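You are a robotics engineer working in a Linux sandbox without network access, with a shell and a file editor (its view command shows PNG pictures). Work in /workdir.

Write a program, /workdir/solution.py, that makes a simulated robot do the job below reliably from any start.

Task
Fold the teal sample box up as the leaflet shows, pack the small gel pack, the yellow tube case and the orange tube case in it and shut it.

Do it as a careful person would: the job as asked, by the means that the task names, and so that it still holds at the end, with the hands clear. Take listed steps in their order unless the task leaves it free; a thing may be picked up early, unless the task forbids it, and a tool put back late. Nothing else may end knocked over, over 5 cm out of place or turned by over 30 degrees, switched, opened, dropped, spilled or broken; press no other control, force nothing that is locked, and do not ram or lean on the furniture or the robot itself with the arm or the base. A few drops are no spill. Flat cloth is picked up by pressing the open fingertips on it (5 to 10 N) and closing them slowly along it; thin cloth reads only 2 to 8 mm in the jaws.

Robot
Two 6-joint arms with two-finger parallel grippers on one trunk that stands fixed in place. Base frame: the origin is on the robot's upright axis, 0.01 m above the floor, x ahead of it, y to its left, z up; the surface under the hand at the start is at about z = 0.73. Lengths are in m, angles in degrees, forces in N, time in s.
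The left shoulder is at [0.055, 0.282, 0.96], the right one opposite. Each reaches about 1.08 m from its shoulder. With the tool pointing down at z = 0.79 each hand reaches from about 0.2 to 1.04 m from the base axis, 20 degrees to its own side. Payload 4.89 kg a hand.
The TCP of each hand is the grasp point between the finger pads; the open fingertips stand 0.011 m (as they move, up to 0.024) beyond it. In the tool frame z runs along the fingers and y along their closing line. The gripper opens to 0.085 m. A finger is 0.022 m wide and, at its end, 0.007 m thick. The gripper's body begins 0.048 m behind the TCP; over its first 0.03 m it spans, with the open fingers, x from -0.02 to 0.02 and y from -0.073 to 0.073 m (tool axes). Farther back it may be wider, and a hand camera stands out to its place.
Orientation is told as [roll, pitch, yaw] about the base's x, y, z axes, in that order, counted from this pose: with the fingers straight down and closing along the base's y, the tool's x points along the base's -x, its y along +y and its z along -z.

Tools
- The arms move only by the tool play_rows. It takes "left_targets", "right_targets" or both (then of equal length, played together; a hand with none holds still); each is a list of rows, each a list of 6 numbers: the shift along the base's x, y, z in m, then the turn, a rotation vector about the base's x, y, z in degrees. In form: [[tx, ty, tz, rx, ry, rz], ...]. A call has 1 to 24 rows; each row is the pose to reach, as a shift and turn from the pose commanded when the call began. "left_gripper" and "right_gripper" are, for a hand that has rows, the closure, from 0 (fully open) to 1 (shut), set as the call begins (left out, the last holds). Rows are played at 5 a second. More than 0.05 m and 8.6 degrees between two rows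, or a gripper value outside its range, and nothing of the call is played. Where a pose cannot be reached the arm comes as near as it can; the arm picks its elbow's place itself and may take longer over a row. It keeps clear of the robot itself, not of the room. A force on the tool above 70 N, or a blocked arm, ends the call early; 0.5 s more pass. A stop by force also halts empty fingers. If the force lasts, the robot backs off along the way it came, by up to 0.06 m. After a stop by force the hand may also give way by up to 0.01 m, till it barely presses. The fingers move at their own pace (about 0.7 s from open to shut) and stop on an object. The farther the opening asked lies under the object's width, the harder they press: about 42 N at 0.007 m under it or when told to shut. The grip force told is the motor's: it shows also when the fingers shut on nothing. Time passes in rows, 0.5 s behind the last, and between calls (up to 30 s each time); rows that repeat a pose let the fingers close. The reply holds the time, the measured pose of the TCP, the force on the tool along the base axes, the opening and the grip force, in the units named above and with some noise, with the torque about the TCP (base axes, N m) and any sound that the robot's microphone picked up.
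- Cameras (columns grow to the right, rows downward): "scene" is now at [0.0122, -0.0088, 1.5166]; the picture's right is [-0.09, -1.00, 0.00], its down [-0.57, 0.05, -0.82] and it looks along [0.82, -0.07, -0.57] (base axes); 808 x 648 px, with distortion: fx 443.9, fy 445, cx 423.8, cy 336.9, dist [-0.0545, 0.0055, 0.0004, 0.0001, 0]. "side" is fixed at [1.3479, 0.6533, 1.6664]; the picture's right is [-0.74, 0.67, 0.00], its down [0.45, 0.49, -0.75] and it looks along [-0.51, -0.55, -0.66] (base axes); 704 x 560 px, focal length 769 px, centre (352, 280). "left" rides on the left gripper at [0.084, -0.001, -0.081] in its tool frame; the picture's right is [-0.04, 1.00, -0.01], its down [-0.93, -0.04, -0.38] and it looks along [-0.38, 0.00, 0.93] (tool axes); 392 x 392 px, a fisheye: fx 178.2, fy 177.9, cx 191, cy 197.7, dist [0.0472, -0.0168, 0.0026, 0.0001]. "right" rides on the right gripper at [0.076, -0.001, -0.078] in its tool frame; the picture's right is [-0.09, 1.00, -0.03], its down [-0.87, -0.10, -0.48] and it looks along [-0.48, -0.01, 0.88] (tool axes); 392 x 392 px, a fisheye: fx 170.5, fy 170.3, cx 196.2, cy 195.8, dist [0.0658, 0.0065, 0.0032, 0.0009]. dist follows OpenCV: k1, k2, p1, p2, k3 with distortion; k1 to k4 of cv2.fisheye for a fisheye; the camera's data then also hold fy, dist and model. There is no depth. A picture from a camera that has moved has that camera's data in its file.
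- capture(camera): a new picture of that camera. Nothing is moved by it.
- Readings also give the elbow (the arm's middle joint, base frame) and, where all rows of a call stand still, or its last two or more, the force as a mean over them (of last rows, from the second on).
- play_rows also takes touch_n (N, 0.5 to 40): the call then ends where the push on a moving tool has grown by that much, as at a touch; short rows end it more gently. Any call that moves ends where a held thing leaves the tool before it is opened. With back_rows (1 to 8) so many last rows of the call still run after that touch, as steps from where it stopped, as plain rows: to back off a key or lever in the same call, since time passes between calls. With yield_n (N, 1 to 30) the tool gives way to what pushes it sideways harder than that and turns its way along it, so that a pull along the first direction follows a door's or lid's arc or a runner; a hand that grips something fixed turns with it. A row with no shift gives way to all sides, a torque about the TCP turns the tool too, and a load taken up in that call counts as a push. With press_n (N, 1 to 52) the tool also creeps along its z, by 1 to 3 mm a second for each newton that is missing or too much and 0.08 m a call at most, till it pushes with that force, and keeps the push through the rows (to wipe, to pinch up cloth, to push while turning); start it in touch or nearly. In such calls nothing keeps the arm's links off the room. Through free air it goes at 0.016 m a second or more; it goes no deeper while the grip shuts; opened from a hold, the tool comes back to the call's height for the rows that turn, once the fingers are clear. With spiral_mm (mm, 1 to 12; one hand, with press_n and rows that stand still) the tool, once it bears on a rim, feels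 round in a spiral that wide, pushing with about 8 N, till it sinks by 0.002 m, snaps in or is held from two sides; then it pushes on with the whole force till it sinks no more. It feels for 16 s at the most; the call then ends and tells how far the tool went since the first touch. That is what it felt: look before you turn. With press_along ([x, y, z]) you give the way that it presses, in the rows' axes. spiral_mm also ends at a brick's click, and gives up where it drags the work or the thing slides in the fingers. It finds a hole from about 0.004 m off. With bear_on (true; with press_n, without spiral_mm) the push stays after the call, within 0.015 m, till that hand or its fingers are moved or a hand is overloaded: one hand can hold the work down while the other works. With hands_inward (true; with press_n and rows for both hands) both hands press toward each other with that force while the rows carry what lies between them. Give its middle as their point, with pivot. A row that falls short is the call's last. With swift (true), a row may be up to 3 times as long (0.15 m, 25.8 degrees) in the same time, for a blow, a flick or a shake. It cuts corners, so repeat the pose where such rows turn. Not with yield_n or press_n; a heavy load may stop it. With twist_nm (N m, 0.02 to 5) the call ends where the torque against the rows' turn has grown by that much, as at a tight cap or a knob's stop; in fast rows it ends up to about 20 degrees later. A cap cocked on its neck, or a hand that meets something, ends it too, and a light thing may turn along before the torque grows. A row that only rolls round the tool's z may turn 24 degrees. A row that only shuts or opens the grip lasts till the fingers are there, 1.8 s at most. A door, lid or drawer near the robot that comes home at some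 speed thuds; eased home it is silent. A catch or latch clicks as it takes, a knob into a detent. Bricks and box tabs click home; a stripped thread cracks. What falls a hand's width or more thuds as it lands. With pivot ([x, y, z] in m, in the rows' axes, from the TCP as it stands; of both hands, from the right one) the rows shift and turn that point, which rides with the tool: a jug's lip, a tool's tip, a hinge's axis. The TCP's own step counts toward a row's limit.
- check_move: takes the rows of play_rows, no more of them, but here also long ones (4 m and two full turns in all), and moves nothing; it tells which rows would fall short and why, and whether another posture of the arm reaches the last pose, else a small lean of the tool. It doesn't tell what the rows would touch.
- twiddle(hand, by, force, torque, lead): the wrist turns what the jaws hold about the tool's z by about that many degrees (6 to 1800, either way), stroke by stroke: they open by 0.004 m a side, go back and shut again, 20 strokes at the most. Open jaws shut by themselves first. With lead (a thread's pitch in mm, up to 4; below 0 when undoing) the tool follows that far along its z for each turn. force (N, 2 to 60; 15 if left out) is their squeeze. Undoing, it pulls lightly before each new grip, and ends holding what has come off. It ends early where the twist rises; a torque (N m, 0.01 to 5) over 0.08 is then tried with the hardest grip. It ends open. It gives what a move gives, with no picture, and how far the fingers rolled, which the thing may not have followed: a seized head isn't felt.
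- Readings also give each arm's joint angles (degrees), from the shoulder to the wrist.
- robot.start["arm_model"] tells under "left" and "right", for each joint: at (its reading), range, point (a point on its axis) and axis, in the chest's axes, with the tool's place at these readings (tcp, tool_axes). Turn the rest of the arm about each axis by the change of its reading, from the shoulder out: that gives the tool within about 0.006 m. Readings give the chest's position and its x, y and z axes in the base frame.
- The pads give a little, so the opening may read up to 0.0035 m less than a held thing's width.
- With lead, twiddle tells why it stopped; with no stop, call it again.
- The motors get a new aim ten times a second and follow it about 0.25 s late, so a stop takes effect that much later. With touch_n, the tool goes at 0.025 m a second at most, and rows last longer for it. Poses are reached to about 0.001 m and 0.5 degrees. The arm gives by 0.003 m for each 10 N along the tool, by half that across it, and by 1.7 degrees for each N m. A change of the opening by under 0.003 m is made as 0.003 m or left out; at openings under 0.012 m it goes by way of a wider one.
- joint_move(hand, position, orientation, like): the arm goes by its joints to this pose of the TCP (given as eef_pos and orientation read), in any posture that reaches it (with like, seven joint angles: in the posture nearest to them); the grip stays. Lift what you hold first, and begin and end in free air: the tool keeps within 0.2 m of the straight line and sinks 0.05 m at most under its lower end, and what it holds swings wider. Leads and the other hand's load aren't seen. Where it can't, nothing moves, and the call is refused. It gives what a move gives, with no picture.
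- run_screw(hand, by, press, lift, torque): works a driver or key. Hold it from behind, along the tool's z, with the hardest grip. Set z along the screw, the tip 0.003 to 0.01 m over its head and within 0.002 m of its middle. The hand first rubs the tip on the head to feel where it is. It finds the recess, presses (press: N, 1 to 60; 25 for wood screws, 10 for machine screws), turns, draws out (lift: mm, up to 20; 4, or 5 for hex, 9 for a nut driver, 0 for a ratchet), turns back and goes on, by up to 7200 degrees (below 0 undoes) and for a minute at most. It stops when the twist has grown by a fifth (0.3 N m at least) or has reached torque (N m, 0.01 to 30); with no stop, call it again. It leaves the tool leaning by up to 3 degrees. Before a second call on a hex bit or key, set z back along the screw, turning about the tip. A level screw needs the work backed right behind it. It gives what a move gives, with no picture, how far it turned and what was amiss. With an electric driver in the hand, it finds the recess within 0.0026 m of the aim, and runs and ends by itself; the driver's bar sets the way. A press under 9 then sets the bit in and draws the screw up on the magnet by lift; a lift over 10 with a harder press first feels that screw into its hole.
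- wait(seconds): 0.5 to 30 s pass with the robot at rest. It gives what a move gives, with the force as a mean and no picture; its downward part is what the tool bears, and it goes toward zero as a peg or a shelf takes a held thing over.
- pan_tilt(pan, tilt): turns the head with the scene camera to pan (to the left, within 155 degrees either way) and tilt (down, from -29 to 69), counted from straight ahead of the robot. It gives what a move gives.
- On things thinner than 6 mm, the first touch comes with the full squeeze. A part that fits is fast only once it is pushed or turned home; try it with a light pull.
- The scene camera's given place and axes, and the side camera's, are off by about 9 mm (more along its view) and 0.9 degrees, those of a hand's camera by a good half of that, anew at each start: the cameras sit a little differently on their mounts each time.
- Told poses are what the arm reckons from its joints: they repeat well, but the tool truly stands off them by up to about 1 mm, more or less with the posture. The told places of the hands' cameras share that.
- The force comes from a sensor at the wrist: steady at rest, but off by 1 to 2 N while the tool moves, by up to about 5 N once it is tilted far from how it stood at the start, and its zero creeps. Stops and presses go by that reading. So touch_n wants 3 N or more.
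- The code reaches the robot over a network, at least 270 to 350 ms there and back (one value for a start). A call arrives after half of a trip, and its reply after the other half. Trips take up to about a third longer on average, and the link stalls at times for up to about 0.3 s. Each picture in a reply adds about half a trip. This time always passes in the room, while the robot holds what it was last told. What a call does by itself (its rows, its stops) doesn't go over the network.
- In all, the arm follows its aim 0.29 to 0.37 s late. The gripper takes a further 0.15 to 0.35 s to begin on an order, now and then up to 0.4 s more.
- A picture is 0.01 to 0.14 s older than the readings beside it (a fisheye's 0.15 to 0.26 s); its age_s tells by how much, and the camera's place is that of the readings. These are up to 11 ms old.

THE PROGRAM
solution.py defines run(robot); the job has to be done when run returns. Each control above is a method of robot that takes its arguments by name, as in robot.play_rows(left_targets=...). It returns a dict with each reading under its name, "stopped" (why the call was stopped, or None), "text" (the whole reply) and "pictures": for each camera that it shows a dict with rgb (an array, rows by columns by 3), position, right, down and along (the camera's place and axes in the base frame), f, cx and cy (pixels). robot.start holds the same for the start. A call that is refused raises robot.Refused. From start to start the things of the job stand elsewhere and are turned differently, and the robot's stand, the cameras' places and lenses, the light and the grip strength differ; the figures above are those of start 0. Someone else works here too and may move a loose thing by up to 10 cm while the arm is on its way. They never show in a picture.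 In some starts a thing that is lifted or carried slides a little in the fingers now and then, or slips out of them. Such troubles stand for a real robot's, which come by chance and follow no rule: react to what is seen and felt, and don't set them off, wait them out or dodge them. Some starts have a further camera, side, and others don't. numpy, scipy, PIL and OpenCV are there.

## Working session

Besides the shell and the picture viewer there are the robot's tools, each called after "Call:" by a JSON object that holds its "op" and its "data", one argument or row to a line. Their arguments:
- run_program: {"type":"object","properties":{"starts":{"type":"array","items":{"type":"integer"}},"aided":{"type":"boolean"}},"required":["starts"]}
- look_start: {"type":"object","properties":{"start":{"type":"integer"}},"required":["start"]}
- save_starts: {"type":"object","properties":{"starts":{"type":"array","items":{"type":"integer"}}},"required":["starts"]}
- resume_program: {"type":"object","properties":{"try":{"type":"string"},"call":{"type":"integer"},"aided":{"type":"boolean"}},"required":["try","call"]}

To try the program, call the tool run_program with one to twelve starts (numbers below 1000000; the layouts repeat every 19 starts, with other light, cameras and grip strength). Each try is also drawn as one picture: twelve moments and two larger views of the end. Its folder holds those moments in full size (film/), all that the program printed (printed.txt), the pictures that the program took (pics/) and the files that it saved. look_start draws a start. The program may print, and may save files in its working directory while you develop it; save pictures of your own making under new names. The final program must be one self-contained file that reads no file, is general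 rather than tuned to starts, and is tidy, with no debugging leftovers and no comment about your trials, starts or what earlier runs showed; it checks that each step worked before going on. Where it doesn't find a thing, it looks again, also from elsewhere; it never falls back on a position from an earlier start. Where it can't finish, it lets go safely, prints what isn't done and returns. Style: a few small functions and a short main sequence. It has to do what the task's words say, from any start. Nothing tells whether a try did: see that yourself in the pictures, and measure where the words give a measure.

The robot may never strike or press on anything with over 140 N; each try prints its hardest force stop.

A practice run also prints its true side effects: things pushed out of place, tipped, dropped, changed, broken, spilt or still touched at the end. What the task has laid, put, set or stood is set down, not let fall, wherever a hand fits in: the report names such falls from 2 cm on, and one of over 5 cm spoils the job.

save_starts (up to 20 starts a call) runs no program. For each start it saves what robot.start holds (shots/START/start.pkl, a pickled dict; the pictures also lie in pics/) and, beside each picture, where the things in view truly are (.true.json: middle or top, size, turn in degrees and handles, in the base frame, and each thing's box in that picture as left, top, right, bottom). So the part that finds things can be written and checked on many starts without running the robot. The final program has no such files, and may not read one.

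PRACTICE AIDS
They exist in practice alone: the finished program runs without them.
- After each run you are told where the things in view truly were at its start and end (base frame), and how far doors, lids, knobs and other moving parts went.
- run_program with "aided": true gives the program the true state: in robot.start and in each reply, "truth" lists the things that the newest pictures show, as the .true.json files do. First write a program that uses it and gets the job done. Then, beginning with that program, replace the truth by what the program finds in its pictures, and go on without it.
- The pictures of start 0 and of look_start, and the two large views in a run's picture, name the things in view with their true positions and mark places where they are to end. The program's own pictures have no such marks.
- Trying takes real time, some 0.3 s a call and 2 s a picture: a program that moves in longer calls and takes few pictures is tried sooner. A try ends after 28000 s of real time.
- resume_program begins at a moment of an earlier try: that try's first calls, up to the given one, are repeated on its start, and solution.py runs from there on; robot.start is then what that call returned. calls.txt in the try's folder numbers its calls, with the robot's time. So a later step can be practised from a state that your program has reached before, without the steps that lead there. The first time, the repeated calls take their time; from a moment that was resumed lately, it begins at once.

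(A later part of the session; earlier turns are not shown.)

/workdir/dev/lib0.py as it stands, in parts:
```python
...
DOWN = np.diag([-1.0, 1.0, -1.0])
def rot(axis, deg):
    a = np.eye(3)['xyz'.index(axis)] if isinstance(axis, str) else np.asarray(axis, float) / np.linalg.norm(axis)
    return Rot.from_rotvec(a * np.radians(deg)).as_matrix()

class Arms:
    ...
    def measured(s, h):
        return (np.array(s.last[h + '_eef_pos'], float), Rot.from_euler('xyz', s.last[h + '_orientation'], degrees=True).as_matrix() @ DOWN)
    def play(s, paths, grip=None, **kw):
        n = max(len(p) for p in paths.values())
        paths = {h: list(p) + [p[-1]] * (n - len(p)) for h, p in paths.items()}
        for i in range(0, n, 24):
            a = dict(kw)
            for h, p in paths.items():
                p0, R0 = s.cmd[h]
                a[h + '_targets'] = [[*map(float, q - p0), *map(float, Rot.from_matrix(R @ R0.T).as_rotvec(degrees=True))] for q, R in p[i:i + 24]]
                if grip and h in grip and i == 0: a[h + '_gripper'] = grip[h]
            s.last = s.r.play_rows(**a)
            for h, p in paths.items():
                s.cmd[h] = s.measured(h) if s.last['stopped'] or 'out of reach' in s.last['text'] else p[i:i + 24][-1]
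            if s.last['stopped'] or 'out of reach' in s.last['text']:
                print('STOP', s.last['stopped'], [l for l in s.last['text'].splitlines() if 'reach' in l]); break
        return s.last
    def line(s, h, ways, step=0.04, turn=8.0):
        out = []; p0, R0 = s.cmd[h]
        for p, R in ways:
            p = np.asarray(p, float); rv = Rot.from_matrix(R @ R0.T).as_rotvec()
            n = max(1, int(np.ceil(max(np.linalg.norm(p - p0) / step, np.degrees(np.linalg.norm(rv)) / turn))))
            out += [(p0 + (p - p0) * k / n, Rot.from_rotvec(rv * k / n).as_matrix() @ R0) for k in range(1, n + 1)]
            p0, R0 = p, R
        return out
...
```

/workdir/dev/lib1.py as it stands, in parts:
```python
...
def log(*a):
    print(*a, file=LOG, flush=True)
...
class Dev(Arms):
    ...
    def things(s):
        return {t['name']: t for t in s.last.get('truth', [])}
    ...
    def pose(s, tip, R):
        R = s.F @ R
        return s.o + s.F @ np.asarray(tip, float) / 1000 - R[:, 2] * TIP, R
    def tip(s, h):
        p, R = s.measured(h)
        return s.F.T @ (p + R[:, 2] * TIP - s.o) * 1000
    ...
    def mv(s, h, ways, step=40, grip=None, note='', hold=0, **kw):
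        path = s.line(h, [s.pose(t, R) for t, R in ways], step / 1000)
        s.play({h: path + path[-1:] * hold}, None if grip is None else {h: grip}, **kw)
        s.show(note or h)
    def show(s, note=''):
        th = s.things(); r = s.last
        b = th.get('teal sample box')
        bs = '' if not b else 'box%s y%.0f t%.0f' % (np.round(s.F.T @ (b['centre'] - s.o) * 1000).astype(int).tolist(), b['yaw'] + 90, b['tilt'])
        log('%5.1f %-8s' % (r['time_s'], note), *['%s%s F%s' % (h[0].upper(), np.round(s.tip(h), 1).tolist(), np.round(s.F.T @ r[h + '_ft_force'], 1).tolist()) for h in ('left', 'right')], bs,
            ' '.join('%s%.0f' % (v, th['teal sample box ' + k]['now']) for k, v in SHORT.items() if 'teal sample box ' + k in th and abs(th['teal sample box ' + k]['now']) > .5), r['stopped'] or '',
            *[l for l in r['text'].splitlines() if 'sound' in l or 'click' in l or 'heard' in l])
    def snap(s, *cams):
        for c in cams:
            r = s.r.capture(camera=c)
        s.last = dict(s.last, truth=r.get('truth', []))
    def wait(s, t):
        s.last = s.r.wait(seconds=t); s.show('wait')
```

```bash
cd /workdir; sed -i "s/r\['stopped'\] or '',/(r['stopped'] or '')[:75],/" dev/lib1.py; sed -i "s/print('STOP', s.last\['stopped'\], \[l for l in s.last\['text'\].splitlines() if 'reach' in l\]); break/[log(l) for l in s.last['text'].splitlines() if 'reach' in l]; break/" dev/lib0.py
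cat dev/lib0.py dev/lib1.py > solution.py; cat >> solution.py <<'E'
def run(robot):
    A = Dev(robot)
    RL = rot('x', -30) @ rot('z', -90) @ DOWN
    RR = rot('z', 90) @ DOWN
    A.play({'left': A.line('left', [A.pose([0, 60, 16], RL)]), 'right': A.line('right', [A.pose([0, -153, 8], RR)])}, {'left': 1, 'right': 1})
    A.mv('right', [([0, -153, -5], RR)], touch_n=3, step=2)
    z = A.tip('right')[2] + 0.7
    A.mv('right', [([0, -153, z], RR)], hold=1)
    A.mv('left', [([0, 60, 10], RL)], press_n=12, bear_on=True, hold=3); log(A.last['text'][-300:])
    A.mv('right', [([0, -140, z], RR)], touch_n=3, step=1)
    t = A.tip('right')
    A.mv('right', [(t, RR)], hold=2)
    A.mv('right', [(t + [0, 45 * (1 - np.cos(a)), 45 * np.sin(a)], RR) for a in np.radians(np.arange(0, 31, 3))], press_n=5, press_along=list(A.F[:, 1])); log(A.last['text'][-300:])
    A.cmd['right'] = A.measured('right')
    A.snap('right')
    A.show()
    if A.things()['teal sample box right side']['now'] < 10: return
    for ang in (60, 90, 120, 140):
        R2 = rot('x', 20) @ RR
        def at(a, r=32, gap=0):
            a = np.radians(a)
            c = np.array([0, -91.5 - r * np.cos(a) - (1.5 + gap) * np.sin(a), 1.5 + r * np.sin(a) - (1.5 + gap) * np.cos(a)])
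            return c + R2[:, 0] * 11, R2
        if ang == 60:
            A.mv('right', [(t + [0, 45 * (1 - np.cos(np.radians(a))), 22], RR) for a in (40, 50, 60)], hold=1, step=5)
        A.mv('right', [at(a) for a in range(60 if ang == 60 else 30, ang + 1, 15)] + [at(ang)], hold=2, note='to%d' % ang)
        A.mv('right', [at(a) for a in range(ang, 29, -15)], hold=2, note='back')
        A.wait(1)
    A.wait(8)
    A.snap('scene', 'side'); A.show()
E
```

```text
(no output)
```

Call:
{"op": "run_program", "data": {
  "starts": [3],
  "aided": true
}}

```text
start 3: the program ran to its end; ended at 16 s after 8 calls; force stops 0; side effects: sb box is still touched; picture: runs/005_start3/film.png
truly, at the start (base frame, m): teal sample box middle [0.61, 0.046, 0.735], turned -85.0 degrees; small gel pack middle [0.611, 0.216, 0.743]; teal sample box inside top [0.612, 0.046, 0.737], turned -85.0 degrees; yellow tube case middle [0.584, -0.238, 0.743], turned 179.0 degrees; orange tube case middle [0.695, -0.205, 0.743], turned -179.0 degrees; teal sample box left front ear middle [0.514, 0.152, 0.735], turned to -0.0 degrees (shut 90.0, open 0.0); teal sample box left side middle [0.6, 0.159, 0.735], turned to 0.0 degrees (shut 90.0, open 0.0); teal sample box left back ear middle [0.684, 0.166, 0.735], turned to 0.0 degrees (shut 90.0, open 0.0); teal sample box front wall middle [0.526, 0.039, 0.735], turned to -0.0 degrees (shut 90.0, open 0.0); teal sample box wall top middle [0.5, 0.036, 0.735], turned to -0.0 degrees (shut 90.0, open 0.0); teal sample box inner wall middle [0.475, 0.034, 0.735], turned to 0.0 degrees (shut 90.0, open 0.0); teal sample box back wall middle [0.694, 0.053, 0.735], turned to -0.0 degrees (shut 90.0, open 0.0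); teal sample box left lid wing middle [0.766, 0.163, 0.735], turned to 0.0 degrees (shut 90.0, open 0.0); teal sample box right front ear middle [0.533, -0.075, 0.735], turned to -0.0 degrees (shut 90.0, open 0.0); teal sample box right back ear middle [0.703, -0.061, 0.735], turned to 0.0 degrees (shut 90.0, open 0.0); teal sample box lid middle [0.773, 0.059, 0.735], turned to -0.0 degrees (shut 90.0, open 0.0)
truly, at the end (base frame, m): teal sample box middle [0.611, 0.045, 0.735], turned -85.0 degrees; small gel pack middle [0.611, 0.216, 0.743]; teal sample box inside top [0.613, 0.045, 0.737], turned -85.0 degrees; yellow tube case middle [0.584, -0.238, 0.743], turned 179.0 degrees; orange tube case middle [0.695, -0.205, 0.743], turned -179.0 degrees; teal sample box left side middle [0.601, 0.159, 0.736], turned to 1.1 degrees (shut 90.0, open 0.0); teal sample box right side middle [0.621, -0.069, 0.736], turned to 0.5 degrees (shut 90.0, open 0.0); teal sample box left back ear middle [0.684, 0.166, 0.736], turned to 0.0 degrees (shut 90.0, open 0.0); teal sample box right back ear middle [0.704, -0.061, 0.736], turned to 0.2 degrees (shut 90.0, open 0.0); teal sample box left front ear middle [0.515, 0.151, 0.736], turned to 0.0 degrees (shut 90.0, open 0.0); teal sample box right front ear middle [0.534, -0.076, 0.736], turned to 1.0 degrees (shut 90.0, open 0.0); teal sample box front wall middle [0.527, 0.038, 0.736], turned to 0.4 degrees (shut 90.0, open 0.0); teal sample box back wall middle [0.695, 0.052, 0.735], turned to 0.0 degrees (shut 90.0, open 0.0); teal sample box wall top middle [0.501, 0.036, 0.736], turned to -0.0 degrees (shut 90.0, open 0.0); teal sample box inner wall middle [0.476, 0.034, 0.736], turned to -0.0 degrees (shut 90.0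, open 0.0); teal sample box left lid wing middle [0.767, 0.163, 0.736], turned to 0.5 degrees (shut 90.0, open 0.0)
truly, parts that move: teal sample box left front ear turns from 90 (shut) to 0 (open) degrees: -0 at the start, -0 to -0 on the way, 0 at the end; teal sample box left side turns from 90 (shut) to 0 (open) degrees: 0 at the start, 0 to 1.1 on the way, 1.1 at the end; teal sample box left back ear turns from 90 (shut) to 0 (open) degrees: 0 at the start, 0 to 0 on the way, 0 at the end; teal sample box front wall turns from 90 (shut) to 0 (open) degrees: -0 at the start, -0 to 0.4 on the way, 0.4 at the end; teal sample box wall top turns from 90 (shut) to 0 (open) degrees: -0 at the start, -0 to -0 on the way, -0 at the end; teal sample box inner wall turns from 90 (shut) to 0 (open) degrees: 0 at the start, 0 to 0 on the way, -0 at the end; teal sample box back wall turns from 90 (shut) to 0 (open) degrees: -0 at the start, -0 to -0 on the way, 0 at the end; teal sample box left lid wing turns from 90 (shut) to 0 (open) degrees: 0 at the start, 0 to 0.5 on the way, 0.5 at the end
```

```bash
cd /workdir; d=$(ls -d runs/* | tail -1); cat $d/log.txt
```

```text
  5.4 right    L[-0.2, 59.8, 16.1] F[0.5, 0.3, 1.2] R[0.3, -153.1, 0.1] F[-0.5, -0.3, 0.9] box[0, 0, 1] y5 t0  stopped in row 7 (right hand): the force on the tool changed by as much as 
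  6.7 right    L[-0.2, 59.8, 16.2] F[0.6, 0.1, 1.5] R[-0.7, -153.2, 1.3] F[0.3, -0.3, 0.2] box[0, 0, 1] y5 t0  
  8.4 left     L[0.3, 57.3, 8.2] F[-0.5, 2.5, 11.7] R[-0.9, -153.2, 1.3] F[-0.0, -0.2, 0.3] box[0, -1, 1] y5 t0  
right_joint angles: [17.1, 38.8, 0.0, 99.0, 138.0, 90.1, -77.8]
right_elbow: [0.312, -0.3349, 1.291]
left joints allow a turn about the tool's z of: [90.0, -250.0]
chest position: [-0.0002, 0.0, 0.96]
chest axes: [[1.0, 0.0, 0.0003], [0.0, 1.0, 0.0], [-0.0003, 0.0, 1.0]]
head pan, tilt: [-2.6, 50.2]
 10.7 right    L[0.4, 57.2, 8.2] F[-0.5, 2.4, 12.2] R[-0.4, -149.0, 0.3] F[0.0, -0.7, 0.0] box[0, -1, 1] y5 t0  stopped in row 7 (right hand): the force on the tool changed by as much as 
 12.2 right    L[0.4, 57.2, 8.2] F[-0.8, 2.2, 11.7] R[-0.8, -148.9, 0.5] F[0.1, -0.2, 0.3] box[0, -1, 1] y5 t0  
 15.3 right    L[0.5, 57.7, 8.3] F[1.6, 2.6, 9.3] R[-0.6, -143.5, 22.9] F[0.0, 0.3, -0.2] box[1, -1, 1] y5 t0 LS1 RFE1 
ght_joint angles: [17.9, 37.2, 0.0, 97.5, 134.4, 90.0, -77.0]
right_elbow: [0.3021, -0.334, 1.2989]
right joints allow a turn about the tool's z of: [250.0, -90.0]
chest position: [-0.0001, 0.0, 0.96]
chest axes: [[1.0, 0.0, 0.0001], [0.0, 1.0, 0.0], [-0.0001, 0.0, 1.0]]
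head pan, tilt: [-2.6, 50.2]
 15.3          L[0.5, 57.7, 8.3] F[1.6, 2.6, 9.3] R[-0.6, -143.5, 22.9] F[0.0, 0.3, -0.2] box[1, -1, 1] y5 t0 LS1 RFE1 
```

View /workdir/runs/005_start3/film.png

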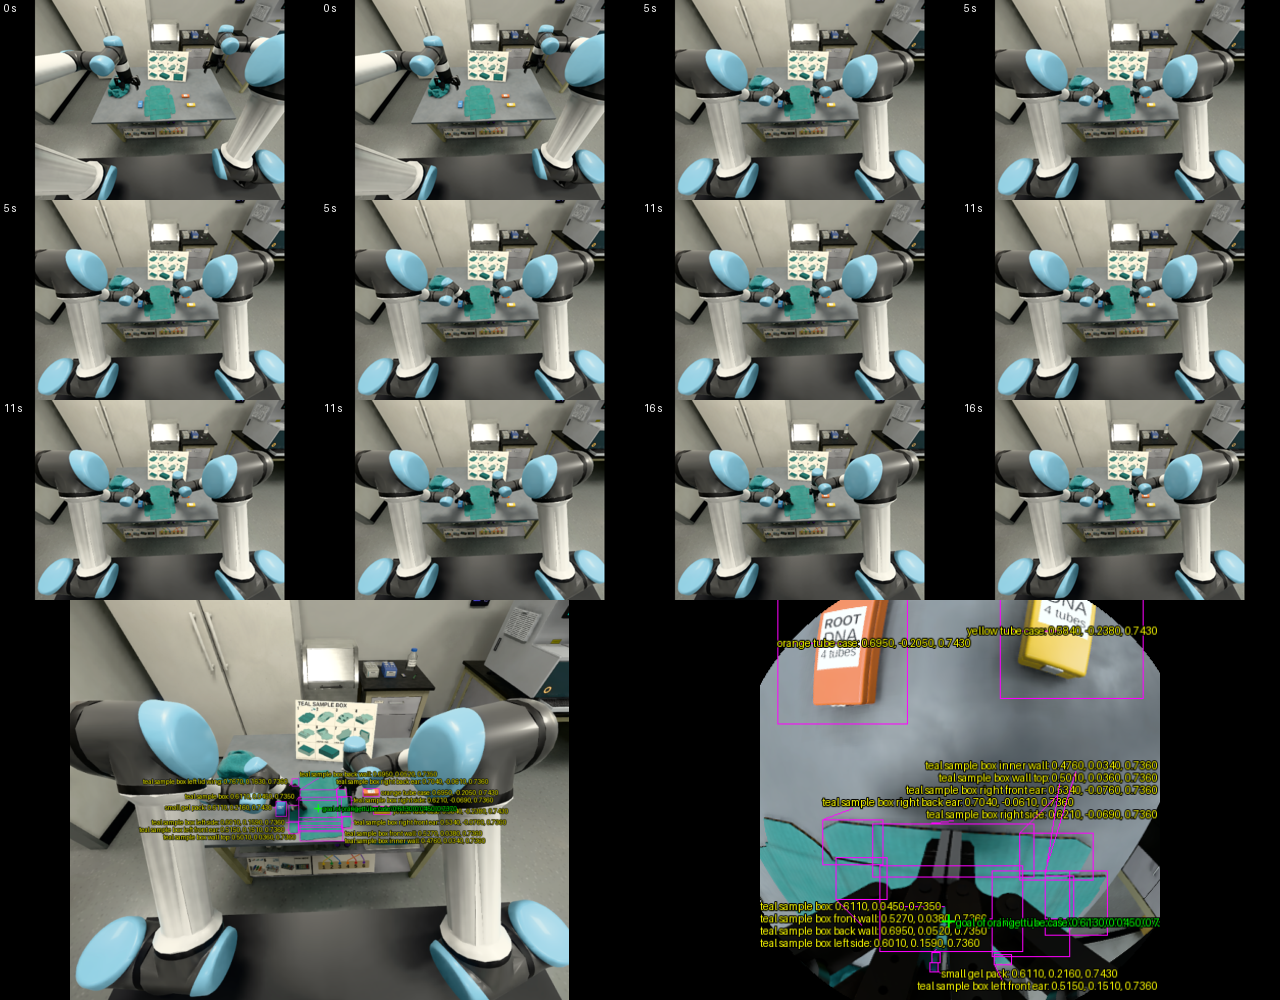

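```bash
cd /workdir; cat runs/005_start3/calls.txt; cat dev/lib0.py dev/lib1.py > solution.py; cat >> solution.py <<'E'
def run(robot):
    A = Dev(robot)
    RR = rot('z', 90) @ DOWN
    A.show()
    t = A.tip('right')
    for k in (1.5, 2.5):
        A.mv('right', [(t + [0, k, 0], RR)], hold=1)
    t = t + [0, 2.5, 0]
    for a in np.radians([3, 6, 10, 15, 20, 30, 40, 50]):
        A.mv('right', [(t + [0, 45 * (1 - np.cos(a)), 45 * np.sin(a)], RR)], step=1.5, note='%.0f' % np.degrees(a))
    A.snap('right')
E
```

```text
1 3.3 s play_rows
2 5.4 s play_rows
3 6.7 s play_rows
4 8.4 s play_rows
5 10.7 s play_rows
6 12.2 s play_rows
7 15.3 s play_rows
8 15.6 s capture
```

Call:
{"op": "resume_program", "data": {
  "try": "005_start3",
  "call": 6,
  "aided": true
}}

```text
start 3: the program ran to its end; ended at 29 s after 11 calls; force stops 0; side effects: sb box is still touched; picture: runs/006_start3/film.png
truly, at the start (base frame, m): teal sample box middle [0.61, 0.046, 0.735], turned -85.0 degrees; small gel pack middle [0.611, 0.216, 0.743]; teal sample box inside top [0.612, 0.046, 0.737], turned -85.0 degrees; yellow tube case middle [0.584, -0.238, 0.743], turned 179.0 degrees; orange tube case middle [0.695, -0.205, 0.743], turned -179.0 degrees; teal sample box left front ear middle [0.514, 0.152, 0.735], turned to -0.0 degrees (shut 90.0, open 0.0); teal sample box left side middle [0.6, 0.159, 0.735], turned to 0.0 degrees (shut 90.0, open 0.0); teal sample box left back ear middle [0.684, 0.166, 0.735], turned to 0.0 degrees (shut 90.0, open 0.0); teal sample box front wall middle [0.526, 0.039, 0.735], turned to -0.0 degrees (shut 90.0, open 0.0); teal sample box wall top middle [0.5, 0.036, 0.735], turned to -0.0 degrees (shut 90.0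, open 0.0); teal sample box inner wall middle [0.475, 0.034, 0.735], turned to 0.0 degrees (shut 90.0, open 0.0); teal sample box back wall middle [0.694, 0.053, 0.735], turned to -0.0 degrees (shut 90.0, open 0.0); teal sample box left lid wing middle [0.766, 0.163, 0.735], turned to 0.0 degrees (shut 90.0, open 0.0); teal sample box right front ear middle [0.533, -0.075, 0.735], turned to -0.0 degrees (shut 90.0, open 0.0); teal sample box right back ear middle [0.703, -0.061, 0.735], turned to 0.0 degrees (shut 90.0, open 0.0); teal sample box lid middle [0.773, 0.059, 0.735], turned to -0.0 degrees (shut 90.0, open 0.0)
truly, at the end (base frame, m): teal sample box middle [0.611, 0.047, 0.735], turned -85.0 degrees; small gel pack middle [0.611, 0.216, 0.743]; teal sample box inside top [0.613, 0.047, 0.737], turned -85.0 degrees; yellow tube case middle [0.584, -0.238, 0.743], turned 179.0 degrees; orange tube case middle [0.695, -0.205, 0.743], turned -179.0 degrees; teal sample box left side middle [0.601, 0.161, 0.736], turned to 1.1 degrees (shut 90.0, open 0.0); teal sample box right side middle [0.62, -0.066, 0.736], turned to 0.7 degrees (shut 90.0, open 0.0); teal sample box left back ear middle [0.685, 0.168, 0.736], turned to 0.0 degrees (shut 90.0, open 0.0); teal sample box left front ear middle [0.515, 0.154, 0.736], turned to 0.0 degrees (shut 90.0, open 0.0); teal sample box right back ear middle [0.704, -0.059, 0.736], turned to 0.0 degrees (shut 90.0, open 0.0); teal sample box right front ear middle [0.534, -0.074, 0.736], turned to 0.1 degrees (shut 90.0, open 0.0); teal sample box front wall middle [0.527, 0.04, 0.736], turned to 0.4 degrees (shut 90.0, open 0.0); teal sample box back wall middle [0.695, 0.054, 0.735], turned to 0.0 degrees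 (shut 90.0, open 0.0); teal sample box wall top middle [0.501, 0.038, 0.736], turned to -0.0 degrees (shut 90.0, open 0.0); teal sample box inner wall middle [0.476, 0.036, 0.736], turned to -0.0 degrees (shut 90.0, open 0.0); teal sample box left lid wing middle [0.768, 0.164, 0.736], turned to 0.4 degrees (shut 90.0, open 0.0)
truly, parts that move: teal sample box left front ear turns from 90 (shut) to 0 (open) degrees: -0 at the start, -0 to -0 on the way, 0 at the end; teal sample box left side turns from 90 (shut) to 0 (open) degrees: 0 at the start, 0 to 1.8 on the way, 1.1 at the end; teal sample box left back ear turns from 90 (shut) to 0 (open) degrees: 0 at the start, 0 to 0 on the way, 0 at the end; teal sample box front wall turns from 90 (shut) to 0 (open) degrees: -0 at the start, -0 to 0.4 on the way, 0.4 at the end; teal sample box wall top turns from 90 (shut) to 0 (open) degrees: -0 at the start, -0 to -0 on the way, -0 at the end; teal sample box inner wall turns from 90 (shut) to 0 (open) degrees: 0 at the start, 0 to 0 on the way, -0 at the end; teal sample box back wall turns from 90 (shut) to 0 (open) degrees: -0 at the start, -0 to 0.5 on the way, 0 at the end; teal sample box left lid wing turns from 90 (shut) to 0 (open) degrees: 0 at the start, 0 to 0.4 on the way, 0.4 at the end
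```

```bash
cd /workdir; d=$(ls -d runs/* | tail -1); cat $d/log.txt
```

```text
 12.2          L[0.3, 58.2, 8.2] F[-0.8, 2.2, 11.7] R[-0.8, -147.6, 0.5] F[0.1, -0.2, 0.3] box[0, 0, 1] y5 t0  
 13.5 right    L[0.3, 58.3, 8.2] F[-0.8, 2.8, 11.8] R[-0.5, -147.6, 0.5] F[-0.4, -5.7, 0.1] box[1, 0, 1] y5 t0  
 14.8 right    L[0.4, 58.3, 8.2] F[-0.8, 2.8, 11.8] R[-0.4, -147.5, 0.6] F[-0.1, -5.5, 0.2] box[1, 0, 1] y5 t0  
 16.1 3        L[0.5, 58.6, 8.2] F[-0.3, 3.7, 11.5] R[0.1, -147.4, 2.4] F[0.1, -7.3, -0.5] box[1, 0, 1] y5 t0 RS2 
 17.4 6        L[0.5, 58.7, 8.2] F[-0.6, 4.3, 11.7] R[-0.1, -147.0, 5.2] F[-0.4, -5.1, -1.3] box[1, 0, 1] y5 t0 RS6 
 18.9 10       L[0.6, 59.2, 8.6] F[-0.7, 4.5, 12.2] R[-0.3, -146.6, 8.1] F[-0.5, -5.3, -1.7] box[1, 0, 2] y5 t1 LS1 RS7 
 20.4 15       L[0.7, 59.4, 8.9] F[-0.6, 4.9, 12.5] R[0.0, -146.3, 11.9] F[-0.0, -7.0, -1.1] box[1, 1, 3] y5 t1 LS1 RS9 
 21.9 20       L[0.8, 59.7, 9.1] F[-1.3, 5.2, 12.4] R[-0.1, -145.6, 15.2] F[-0.1, -7.6, -1.1] box[1, 1, 4] y5 t2 LS2 RS10 
 24.0 30       L[0.0, 59.1, 8.2] F[-0.2, 3.9, 9.4] R[-0.5, -138.6, 23.2] F[-0.1, 0.0, 0.0] box[1, 2, 1] y5 t0 LS1 RS1 
 26.1 40       L[0.1, 59.0, 8.1] F[-1.1, 3.7, 11.7] R[-0.9, -134.8, 29.6] F[-0.3, 0.0, 0.3] box[1, 2, 1] y5 t0 LS1 RS1 
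 28.2 50       L[0.1, 59.0, 8.1] F[-0.9, 3.8, 12.3] R[-1.0, -129.6, 35.3] F[-0.1, 0.4, 0.1] box[1, 2, 1] y5 t0 LS1 RS1 
```

```bash
cd /workdir; cat dev/lib0.py dev/lib1.py > solution.py; cat >> solution.py <<'E'
def run(robot):
    A = Dev(robot)
    RL = rot('x', -30) @ DOWN
    RR = rot('z', 90) @ DOWN
    A.play({'left': A.line('left', [A.pose([0, -10, 12], RL)]), 'right': A.line('right', [A.pose([0, -153, 5], RR)])}, {'left': 1, 'right': 1})
    A.snap('right')
    A.mv('right', [([0, -153, 0.5], RR)])
    A.mv('left', [([0, -10, 8], RL)], press_n=15, press_along=[0, 0, -1], bear_on=True, hold=3)
    A.mv('right', [([0, -140, 0.5], RR)], touch_n=3, step=1.5)
    t = A.tip('right')
    A.mv('right', [(t, RR)] * 2 + [(t + [0, 45 * (1 - np.cos(a)), 45 * np.sin(a)], RR) for a in np.radians(np.arange(0, 46, 5))], press_n=6, press_along=list(A.F[:, 1]))
    A.cmd['right'] = A.measured('right')
    if A.things()['teal sample box right side']['now'] < 10: return
    R2 = rot('x', 20) @ RR
    def at(a, r=35, gap=0):
        a = np.radians(a)
        c = np.array([0, -91.5 - r * np.cos(a) - (1.5 + gap) * np.sin(a), 1.5 + r * np.sin(a) - (1.5 + gap) * np.cos(a)])
        return c + R2[:, 0] * 11, R2
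    A.mv('right', [at(20, 43)], step=5, note='back45')
    prev = 20
    for ang in (90, 110, 130, 150):
        A.mv('right', [at(a) for a in range(prev + 15, ang, 15)] + [at(ang)], hold=2, note='to%d' % ang)
        prev = 30
        A.mv('right', [at(a) for a in range(ang, 29, -20)], hold=2, note='back')
    A.wait(5)
    A.snap('side'); A.show()
E
```

```text
(no output)
```

Call:
{"op": "run_program", "data": {
  "starts": [3],
  "aided": true
}}

```text
start 3: the program ran to its end; ended at 12 s after 6 calls; force stops 0; side effects: sb box is still touched; picture: runs/007_start3/film.png
truly, at the start (base frame, m): teal sample box middle [0.61, 0.046, 0.735], turned -85.0 degrees; small gel pack middle [0.611, 0.216, 0.743]; teal sample box inside top [0.612, 0.046, 0.737], turned -85.0 degrees; yellow tube case middle [0.584, -0.238, 0.743], turned 179.0 degrees; orange tube case middle [0.695, -0.205, 0.743], turned -179.0 degrees; teal sample box left front ear middle [0.514, 0.152, 0.735], turned to -0.0 degrees (shut 90.0, open 0.0); teal sample box left side middle [0.6, 0.159, 0.735], turned to 0.0 degrees (shut 90.0, open 0.0); teal sample box left back ear middle [0.684, 0.166, 0.735], turned to 0.0 degrees (shut 90.0, open 0.0); teal sample box front wall middle [0.526, 0.039, 0.735], turned to -0.0 degrees (shut 90.0, open 0.0); teal sample box wall top middle [0.5, 0.036, 0.735], turned to -0.0 degrees (shut 90.0, open 0.0); teal sample box inner wall middle [0.475, 0.034, 0.735], turned to 0.0 degrees (shut 90.0, open 0.0); teal sample box back wall middle [0.694, 0.053, 0.735], turned to -0.0 degrees (shut 90.0, open 0.0); teal sample box left lid wing middle [0.766, 0.163, 0.735], turned to 0.0 degrees (shut 90.0, open 0.0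); teal sample box right front ear middle [0.533, -0.075, 0.735], turned to -0.0 degrees (shut 90.0, open 0.0); teal sample box right back ear middle [0.703, -0.061, 0.735], turned to 0.0 degrees (shut 90.0, open 0.0); teal sample box lid middle [0.773, 0.059, 0.735], turned to -0.0 degrees (shut 90.0, open 0.0)
truly, at the end (base frame, m): teal sample box middle [0.61, 0.046, 0.735], turned -85.0 degrees; small gel pack middle [0.611, 0.216, 0.743]; teal sample box inside top [0.612, 0.046, 0.737], turned -85.0 degrees; yellow tube case middle [0.584, -0.238, 0.743], turned 179.0 degrees; orange tube case middle [0.695, -0.205, 0.743], turned -179.0 degrees; teal sample box right side middle [0.62, -0.068, 0.735], turned to 0.1 degrees (shut 90.0, open 0.0); teal sample box front wall middle [0.526, 0.039, 0.735], turned to 0.0 degrees (shut 90.0, open 0.0); teal sample box back wall middle [0.694, 0.053, 0.735], turned to 0.0 degrees (shut 90.0, open 0.0); teal sample box right back ear middle [0.703, -0.06, 0.735], turned to 0.0 degrees (shut 90.0, open 0.0); teal sample box right front ear middle [0.533, -0.075, 0.735], turned to 0.0 degrees (shut 90.0, open 0.0); teal sample box wall top middle [0.5, 0.037, 0.735], turned to -0.0 degrees (shut 90.0, open 0.0); teal sample box left side middle [0.601, 0.16, 0.735], turned to 0.0 degrees (shut 90.0, open 0.0); teal sample box inner wall middle [0.475, 0.035, 0.735], turned to -0.0 degrees (shut 90.0, open 0.0); teal sample box left back ear middle [0.684, 0.167, 0.735], turned to 0.0 degrees (shut 90.0, open 0.0); teal sample box left front ear middle [0.514, 0.152, 0.735], turned to 0.0 degrees (shut 90.0, open 0.0); teal sample box lid middle [0.773, 0.06, 0.735], turned to -0.0 degrees (shut 90.0, open 0.0)
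truly, parts that move: teal sample box left front ear turns from 90 (shut) to 0 (open) degrees: -0 at the start, -0 to -0 on the way, 0 at the end; teal sample box left side turns from 90 (shut) to 0 (open) degrees: 0 at the start, 0 to 0 on the way, 0 at the end; teal sample box left back ear turns from 90 (shut) to 0 (open) degrees: 0 at the start, 0 to 0 on the way, 0 at the end; teal sample box front wall turns from 90 (shut) to 0 (open) degrees: -0 at the start, -0 to -0 on the way, 0 at the end; teal sample box wall top turns from 90 (shut) to 0 (open) degrees: -0 at the start, -0 to -0 on the way, -0 at the end; teal sample box inner wall turns from 90 (shut) to 0 (open) degrees: 0 at the start, 0 to 0 on the way, -0 at the end; teal sample box back wall turns from 90 (shut) to 0 (open) degrees: -0 at the start, -0 to -0 on the way, 0 at the end; teal sample box left lid wing turns from 90 (shut) to 0 (open) degrees: 0 at the start, 0 to 0 on the way, 0 at the end
```

```bash
cd /workdir; d=$(ls -d runs/* | tail -1); cat $d/log.txt
```

```text
  5.0 right    L[-0.4, -10.2, 11.9] F[0.7, 0.5, 0.8] R[0.1, -153.0, 0.5] F[-0.5, -0.4, 0.4] box[0, 0, 1] y5 t0  
  6.7 left     L[-0.1, -10.1, 3.9] F[-2.7, 1.2, 14.7] R[-0.0, -153.0, 0.9] F[-0.4, -0.3, 0.4] box[0, 0, 1] y5 t0  
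  8.7 right    L[0.0, -10.1, 3.8] F[-2.6, 1.7, 14.9] R[-0.4, -147.9, 0.9] F[-0.0, -0.4, -0.3] box[0, 0, 1] y5 t0  stopped in row 6 (right hand): the force on the tool changed by as much as 
 12.1 right    L[0.3, -9.6, 4.0] F[-1.6, 3.0, 14.9] R[0.5, -128.8, 32.4] F[-0.3, 0.1, 0.0] box[0, 0, 1] y5 t0  
```

```bash
cd /workdir; cat runs/007_start3/calls.txt; cat dev/lib0.py dev/lib1.py > solution.py; cat >> solution.py <<'E'
def run(robot):
    A = Dev(robot)
    RR = rot('z', 90) @ DOWN
    A.show()
    t = A.tip('right')
    hinge = t + [0, 45, 0.6]
    r = 43.3
    A.mv('right', [(t + [0, 45 - r, 0], RR)], hold=1)
    RS = lambda: A.things()['teal sample box right side']['now']
    for a in np.radians([6, 12, 20, 28, 36, 44, 52, 60, 68, 76, 84, 92]):
        e = np.array([0, -np.cos(a), np.sin(a)])
        A.mv('right', [(hinge + r * e, RR)], step=3.5, note='%.0f r%.1f' % (np.degrees(a), r))
        f = (A.F.T @ A.last['right_ft_force']) @ e
        r += np.clip((f - 7) * 0.15, -0.7, 0.7)
        if RS() < np.degrees(a) - 15: break
    A.mv('right', [(A.tip('right') + [0, -10, 15], RR)])
    A.wait(2)
    A.snap('right')
E
```

```text
1 3.4 s play_rows
2 3.7 s capture
3 5.0 s play_rows
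4 6.7 s play_rows
5 8.7 s play_rows
6 12.1 s play_rows
```

Call:
{"op": "resume_program", "data": {
  "try": "007_start3",
  "call": 5,
  "aided": true
}}

```text
start 3: the program ran to its end; ended at 18 s after 7 calls; force stops 0; side effects: sb box is still touched; picture: runs/008_start3/film.png
truly, at the start (base frame, m): teal sample box middle [0.61, 0.046, 0.735], turned -85.0 degrees; small gel pack middle [0.611, 0.216, 0.743]; teal sample box inside top [0.612, 0.046, 0.737], turned -85.0 degrees; yellow tube case middle [0.584, -0.238, 0.743], turned 179.0 degrees; orange tube case middle [0.695, -0.205, 0.743], turned -179.0 degrees; teal sample box left front ear middle [0.514, 0.152, 0.735], turned to -0.0 degrees (shut 90.0, open 0.0); teal sample box left side middle [0.6, 0.159, 0.735], turned to 0.0 degrees (shut 90.0, open 0.0); teal sample box left back ear middle [0.684, 0.166, 0.735], turned to 0.0 degrees (shut 90.0, open 0.0); teal sample box front wall middle [0.526, 0.039, 0.735], turned to -0.0 degrees (shut 90.0, open 0.0); teal sample box wall top middle [0.5, 0.036, 0.735], turned to -0.0 degrees (shut 90.0, open 0.0); teal sample box inner wall middle [0.475, 0.034, 0.735], turned to 0.0 degrees (shut 90.0, open 0.0); teal sample box back wall middle [0.694, 0.053, 0.735], turned to -0.0 degrees (shut 90.0, open 0.0); teal sample box left lid wing middle [0.766, 0.163, 0.735], turned to 0.0 degrees (shut 90.0, open 0.0); teal sample box right front ear middle [0.533, -0.075, 0.735], turned to -0.0 degrees (shut 90.0, open 0.0); teal sample box right back ear middle [0.703, -0.061, 0.735], turned to 0.0 degrees (shut 90.0, open 0.0); teal sample box lid middle [0.773, 0.059, 0.735], turned to -0.0 degrees (shut 90.0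, open 0.0)
truly, at the end (base frame, m): teal sample box middle [0.61, 0.046, 0.735], turned -85.0 degrees; small gel pack middle [0.611, 0.216, 0.743]; teal sample box inside top [0.612, 0.046, 0.737], turned -85.0 degrees; yellow tube case middle [0.584, -0.238, 0.743], turned 179.0 degrees; orange tube case middle [0.695, -0.205, 0.743], turned -179.0 degrees; teal sample box right side middle [0.62, -0.068, 0.735], turned to 0.0 degrees (shut 90.0, open 0.0); teal sample box front wall middle [0.526, 0.039, 0.735], turned to 0.0 degrees (shut 90.0, open 0.0); teal sample box back wall middle [0.694, 0.053, 0.735], turned to 0.0 degrees (shut 90.0, open 0.0); teal sample box right back ear middle [0.703, -0.06, 0.735], turned to 0.0 degrees (shut 90.0, open 0.0); teal sample box right front ear middle [0.533, -0.075, 0.735], turned to 0.0 degrees (shut 90.0, open 0.0); teal sample box wall top middle [0.501, 0.037, 0.735], turned to -0.0 degrees (shut 90.0, open 0.0); teal sample box left side middle [0.601, 0.16, 0.735], turned to 0.0 degrees (shut 90.0, open 0.0); teal sample box inner wall middle [0.475, 0.035, 0.735], turned to -0.0 degrees (shut 90.0, open 0.0); teal sample box left back ear middle [0.684, 0.167, 0.735], turned to 0.0 degrees (shut 90.0, open 0.0); teal sample box left front ear middle [0.514, 0.153, 0.735], turned to 0.0 degrees (shut 90.0, open 0.0); teal sample box lid middle [0.773, 0.06, 0.735], turned to -0.0 degrees (shut 90.0, open 0.0)
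truly, parts that move: teal sample box left front ear turns from 90 (shut) to 0 (open) degrees: -0 at the start, -0 to -0 on the way, 0 at the end; teal sample box left side turns from 90 (shut) to 0 (open) degrees: 0 at the start, 0 to 0 on the way, 0 at the end; teal sample box left back ear turns from 90 (shut) to 0 (open) degrees: 0 at the start, 0 to 0 on the way, 0 at the end; teal sample box front wall turns from 90 (shut) to 0 (open) degrees: -0 at the start, -0 to -0 on the way, 0 at the end; teal sample box wall top turns from 90 (shut) to 0 (open) degrees: -0 at the start, -0 to -0 on the way, -0 at the end; teal sample box inner wall turns from 90 (shut) to 0 (open) degrees: 0 at the start, 0 to 0 on the way, -0 at the end; teal sample box back wall turns from 90 (shut) to 0 (open) degrees: -0 at the start, -0 to -0 on the way, 0 at the end; teal sample box left lid wing turns from 90 (shut) to 0 (open) degrees: 0 at the start, 0 to 0 on the way, 0 at the end
```

```bash
cd /workdir; d=$(ls -d runs/* | tail -1); cat $d/log.txt
```

```text
  8.7          L[-0.2, -10.3, 3.9] F[-2.6, 1.7, 14.9] R[-0.3, -147.9, 0.7] F[-0.0, -0.4, -0.3] box[0, 0, 1] y5 t0  stopped in row 6 (right hand): the force on the tool changed by as much as 
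 10.1 right    L[-0.2, -10.3, 4.0] F[-2.1, 2.1, 15.2] R[-0.3, -147.8, 0.9] F[-0.1, -5.3, 0.1] box[0, 0, 1] y5 t0  
 11.3 6 r43.3  L[-0.2, -10.2, 3.9] F[-2.0, 2.2, 15.0] R[-0.4, -147.7, 4.7] F[-0.2, -4.8, -1.7] box[0, 0, 1] y5 t0 RS5 
 12.6 12 r42.9 L[0.1, -9.8, 4.0] F[-1.3, 2.2, 15.1] R[-0.2, -144.7, 10.2] F[-0.6, -0.1, 0.1] box[0, 0, 1] y5 t0  
 13.9 20 r42.2 L[0.2, -9.8, 4.0] F[-1.9, 2.8, 14.5] R[-0.6, -142.6, 15.0] F[-0.2, -0.2, -0.1] box[0, 0, 1] y5 t0  
 15.0 right    L[0.2, -9.8, 4.0] F[-1.3, 3.0, 14.2] R[-0.2, -152.5, 30.4] F[-0.2, 0.0, -0.3] box[0, 0, 1] y5 t0  
 17.8 wait     L[0.2, -9.8, 4.0] F[-1.3, 2.3, 14.8] R[-0.2, -152.3, 30.2] F[-0.2, 0.0, -0.4] box[0, 0, 1] y5 t0  
```

```bash
cd /workdir; cat dev/lib0.py dev/lib1.py > solution.py; cat >> solution.py <<'E'
def run(robot):
    A = Dev(robot)
    RR = rot('z', 90) @ DOWN
    A.play({'left': [A.cmd['left']] * 4}, press_n=30, press_along=[0, 0, -1], bear_on=True)
    A.show()
    t = A.tip('right')
    A.mv('right', [(t + [0, 0, -0.9], RR)], hold=1)
    t = t + [0, 0, -0.9]
    hinge = t + [0, 45, 0]
    r = 41
    A.mv('right', [(t + [0, 45 - r, 0], RR)], hold=1)
    RS = lambda: A.things()['teal sample box right side']['now']
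    for a in np.radians([5, 10, 15, 20, 28, 36, 44, 52, 60, 68, 76, 84, 92]):
        e = np.array([0, -np.cos(a), np.sin(a)])
        A.mv('right', [(hinge + r * e, RR)], step=3.5, note='%.0f r%.1f' % (np.degrees(a), r))
        f = (A.F.T @ A.last['right_ft_force']) @ e
        b = np.radians(RS())
        log('   tang', np.round((A.F.T @ A.last['right_ft_force']) @ [0, np.sin(b), np.cos(b)], 1))
        r += np.clip((f - 13) * 0.15, -0.7, 0.7)
        if RS() < np.degrees(a) - 15: break
    A.mv('right', [(A.tip('right') + [0, -10, 15], RR)])
    A.wait(2)
    A.snap('right')
E
```

```text
(no output)
```

Call:
{"op": "resume_program", "data": {
  "try": "007_start3",
  "call": 5,
  "aided": true
}}

```text
start 3: the program ran to its end; ended at 34 s after 19 calls; force stops 0; side effects: sb box is still touched; picture: runs/009_start3/film.png
truly, at the start (base frame, m): teal sample box middle [0.61, 0.046, 0.735], turned -85.0 degrees; small gel pack middle [0.611, 0.216, 0.743]; teal sample box inside top [0.612, 0.046, 0.737], turned -85.0 degrees; yellow tube case middle [0.584, -0.238, 0.743], turned 179.0 degrees; orange tube case middle [0.695, -0.205, 0.743], turned -179.0 degrees; teal sample box left front ear middle [0.514, 0.152, 0.735], turned to -0.0 degrees (shut 90.0, open 0.0); teal sample box left side middle [0.6, 0.159, 0.735], turned to 0.0 degrees (shut 90.0, open 0.0); teal sample box left back ear middle [0.684, 0.166, 0.735], turned to 0.0 degrees (shut 90.0, open 0.0); teal sample box front wall middle [0.526, 0.039, 0.735], turned to -0.0 degrees (shut 90.0, open 0.0); teal sample box wall top middle [0.5, 0.036, 0.735], turned to -0.0 degrees (shut 90.0, open 0.0); teal sample box inner wall middle [0.475, 0.034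, 0.735], turned to 0.0 degrees (shut 90.0, open 0.0); teal sample box back wall middle [0.694, 0.053, 0.735], turned to -0.0 degrees (shut 90.0, open 0.0); teal sample box left lid wing middle [0.766, 0.163, 0.735], turned to 0.0 degrees (shut 90.0, open 0.0); teal sample box right front ear middle [0.533, -0.075, 0.735], turned to -0.0 degrees (shut 90.0, open 0.0); teal sample box right back ear middle [0.703, -0.061, 0.735], turned to 0.0 degrees (shut 90.0, open 0.0); teal sample box lid middle [0.773, 0.059, 0.735], turned to -0.0 degrees (shut 90.0, open 0.0)
truly, at the end (base frame, m): teal sample box middle [0.611, 0.046, 0.735], turned -85.0 degrees; small gel pack middle [0.611, 0.216, 0.743]; teal sample box inside top [0.612, 0.047, 0.737], turned -85.0 degrees; yellow tube case middle [0.584, -0.238, 0.743], turned 179.0 degrees; orange tube case middle [0.695, -0.205, 0.743], turned -179.0 degrees; teal sample box right side middle [0.62, -0.061, 0.752], turned to 45.5 degrees (shut 90.0, open 0.0); teal sample box front wall middle [0.527, 0.039, 0.735], turned to 0.0 degrees (shut 90.0, open 0.0); teal sample box back wall middle [0.695, 0.054, 0.735], turned to 0.0 degrees (shut 90.0, open 0.0); teal sample box right back ear middle [0.703, -0.053, 0.751], turned to 0.0 degrees (shut 90.0, open 0.0); teal sample box right front ear middle [0.533, -0.068, 0.751], turned to 0.0 degrees (shut 90.0, open 0.0); teal sample box wall top middle [0.501, 0.037, 0.735], turned to -0.0 degrees (shut 90.0, open 0.0); teal sample box left side middle [0.601, 0.16, 0.735], turned to 0.0 degrees (shut 90.0, open 0.0); teal sample box inner wall middle [0.476, 0.035, 0.735], turned to -0.0 degrees (shut 90.0, open 0.0); teal sample box left back ear middle [0.684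, 0.167, 0.735], turned to 0.0 degrees (shut 90.0, open 0.0); teal sample box left front ear middle [0.515, 0.153, 0.735], turned to 0.0 degrees (shut 90.0, open 0.0); teal sample box lid middle [0.773, 0.06, 0.735], turned to -0.0 degrees (shut 90.0, open 0.0)
truly, parts that move: teal sample box left front ear turns from 90 (shut) to 0 (open) degrees: -0 at the start, -0 to -0 on the way, 0 at the end; teal sample box left side turns from 90 (shut) to 0 (open) degrees: 0 at the start, 0 to 0 on the way, 0 at the end; teal sample box left back ear turns from 90 (shut) to 0 (open) degrees: 0 at the start, 0 to 0 on the way, 0 at the end; teal sample box front wall turns from 90 (shut) to 0 (open) degrees: -0 at the start, -0 to -0 on the way, 0 at the end; teal sample box wall top turns from 90 (shut) to 0 (open) degrees: -0 at the start, -0 to -0 on the way, -0 at the end; teal sample box inner wall turns from 90 (shut) to 0 (open) degrees: 0 at the start, 0 to 0 on the way, -0 at the end; teal sample box back wall turns from 90 (shut) to 0 (open) degrees: -0 at the start, -0 to -0 on the way, 0 at the end; teal sample box left lid wing turns from 90 (shut) to 0 (open) degrees: 0 at the start, 0 to 0 on the way, 0 at the end
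```

```bash
cd /workdir; d=$(ls -d runs/* | tail -1); cat $d/log.txt
```

```text
 10.4          L[-0.1, -10.2, 3.6] F[-5.8, 2.5, 29.0] R[-0.5, -148.0, 1.0] F[-0.0, -0.1, 0.1] box[0, 0, 1] y5 t0  
 11.7 right    L[-0.1, -10.2, 3.6] F[-5.7, 2.6, 29.0] R[-0.1, -148.0, 0.4] F[-0.3, 0.2, -0.1] box[0, 0, 1] y5 t0  
 13.0 right    L[-0.0, -10.2, 3.5] F[-5.2, 3.2, 29.0] R[-0.0, -147.9, 0.4] F[-1.5, -10.6, 2.2] box[0, 0, 1] y5 t0  
 14.3 5 r41.0  L[0.1, -10.1, 3.5] F[-5.1, 3.3, 29.0] R[-0.2, -147.6, 3.7] F[-1.0, -10.5, -0.4] box[0, 0, 1] y5 t0 RS4 
   tang -1.1
 15.7 10 r40.6 L[0.1, -10.1, 3.5] F[-4.9, 3.4, 29.1] R[0.1, -147.0, 7.3] F[1.5, -10.4, -0.8] box[0, 0, 1] y5 t0 RS9 
   tang -2.4
 17.0 15 r40.2 L[0.2, -10.0, 3.5] F[-5.3, 4.2, 29.2] R[-0.1, -146.4, 10.0] F[0.6, -12.8, -0.6] box[0, 0, 1] y5 t0 RS12 
   tang -3.3
 18.3 20 r40.0 L[0.5, -9.5, 3.6] F[-5.0, 3.9, 28.9] R[0.2, -145.4, 13.8] F[1.0, -13.2, -0.1] box[0, 0, 1] y5 t0 RS17 
   tang -4.0
 19.5 28 r40.0 L[0.6, -9.5, 3.6] F[-4.5, 4.4, 29.0] R[0.1, -143.1, 19.6] F[0.3, -14.3, 2.2] box[0, 0, 1] y5 t0 RS26 
   tang -4.2
 20.8 36 r40.1 L[0.6, -9.4, 3.6] F[-4.2, 4.6, 28.8] R[0.5, -139.8, 25.4] F[-0.4, -13.8, 4.3] box[0, 0, 1] y5 t0 RS34 
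   tang -4.1
 22.1 44 r40.2 L[0.7, -9.2, 3.6] F[-3.8, 4.4, 28.5] R[0.5, -136.0, 30.9] F[-0.6, -11.7, 6.2] box[1, 0, 1] y5 t0 RS42 
   tang -3.3
 23.4 52 r40.1 L[0.8, -9.2, 3.6] F[-3.5, 4.5, 28.6] R[0.5, -131.5, 35.0] F[-3.0, -11.7, 8.2] box[1, 0, 1] y5 t0 RS50 
   tang -3.8
 24.7 60 r40.2 L[0.8, -9.2, 3.6] F[-3.9, 4.8, 28.3] R[0.5, -125.6, 39.5] F[-1.6, -9.0, 9.1] box[1, 0, 1] y5 t0 RS60 
   tang -3.1
 26.0 68 r40.1 L[0.9, -9.1, 3.6] F[-3.4, 4.8, 28.4] R[0.6, -119.8, 42.3] F[-0.9, -7.9, 11.0] box[1, 0, 1] y5 t0 RS68 
   tang -3.1
 27.3 76 r40.1 L[0.9, -9.1, 3.6] F[-3.7, 4.8, 28.8] R[0.6, -113.9, 44.4] F[-2.5, -6.1, 10.7] box[1, 0, 1] y5 t0 RS76 
   tang -3.3
 28.6 84 r40.0 L[0.9, -9.2, 3.6] F[-3.2, 4.8, 28.6] R[0.7, -107.5, 45.7] F[-1.5, -4.3, 11.4] box[1, 1, 1] y5 t0 RS84 
   tang -3.2
 29.9 92 r39.8 L[1.0, -9.2, 3.6] F[-3.3, 4.7, 28.4] R[0.9, -101.3, 46.2] F[-1.5, -2.5, 11.9] box[1, 1, 1] y5 t0 RS92 
   tang -3.0
 31.0 right    L[1.0, -9.2, 3.6] F[-3.2, 4.8, 28.4] R[0.7, -111.1, 61.5] F[-0.3, 0.3, -0.2] box[1, 0, 1] y5 t0 RS46 
 33.9 wait     L[1.0, -9.3, 3.6] F[-3.4, 4.5, 28.7] R[0.7, -111.2, 61.4] F[-0.3, 0.3, -0.1] box[1, 0, 1] y5 t0 RS46 
```

```bash
cd /workdir; tail -3 runs/009_start3/calls.txt; cat dev/lib0.py dev/lib1.py > solution.py; cat >> solution.py <<'E'
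def run(robot):
    A = Dev(robot)
    RR = rot('z', 90) @ DOWN
    RL = rot('x', -30) @ DOWN
    R2 = rot('x', 20) @ RR
    def at(a, r=35, gap=0):
        a = np.radians(a)
        c = np.array([0, -91.5 - r * np.cos(a) - (1.5 + gap) * np.sin(a), 1.5 + r * np.sin(a) - (1.5 + gap) * np.cos(a)])
        return c + R2[:, 0] * 11, R2
    A.mv('right', [([0, -145, 45], R2), at(40)])
    prev = 40
    for ang in (70, 92, 92, 110, 130, 130, 150, 165):
        A.mv('right', [at(a) for a in range(prev + 20, ang, 20)] + [at(ang)], hold=1, note='to%d' % ang)
        if ang == 130: A.wait(3)
        if ang == 70: prev = 70; continue
        prev = 40
        A.mv('right', [at(a) for a in range(ang - 25, 40, -25)] + [at(40)], note='back')
    A.wait(8)
    A.snap('side')
E
```

```text
22 31.0 s play_rows
23 33.9 s wait
24 34.2 s capture
```

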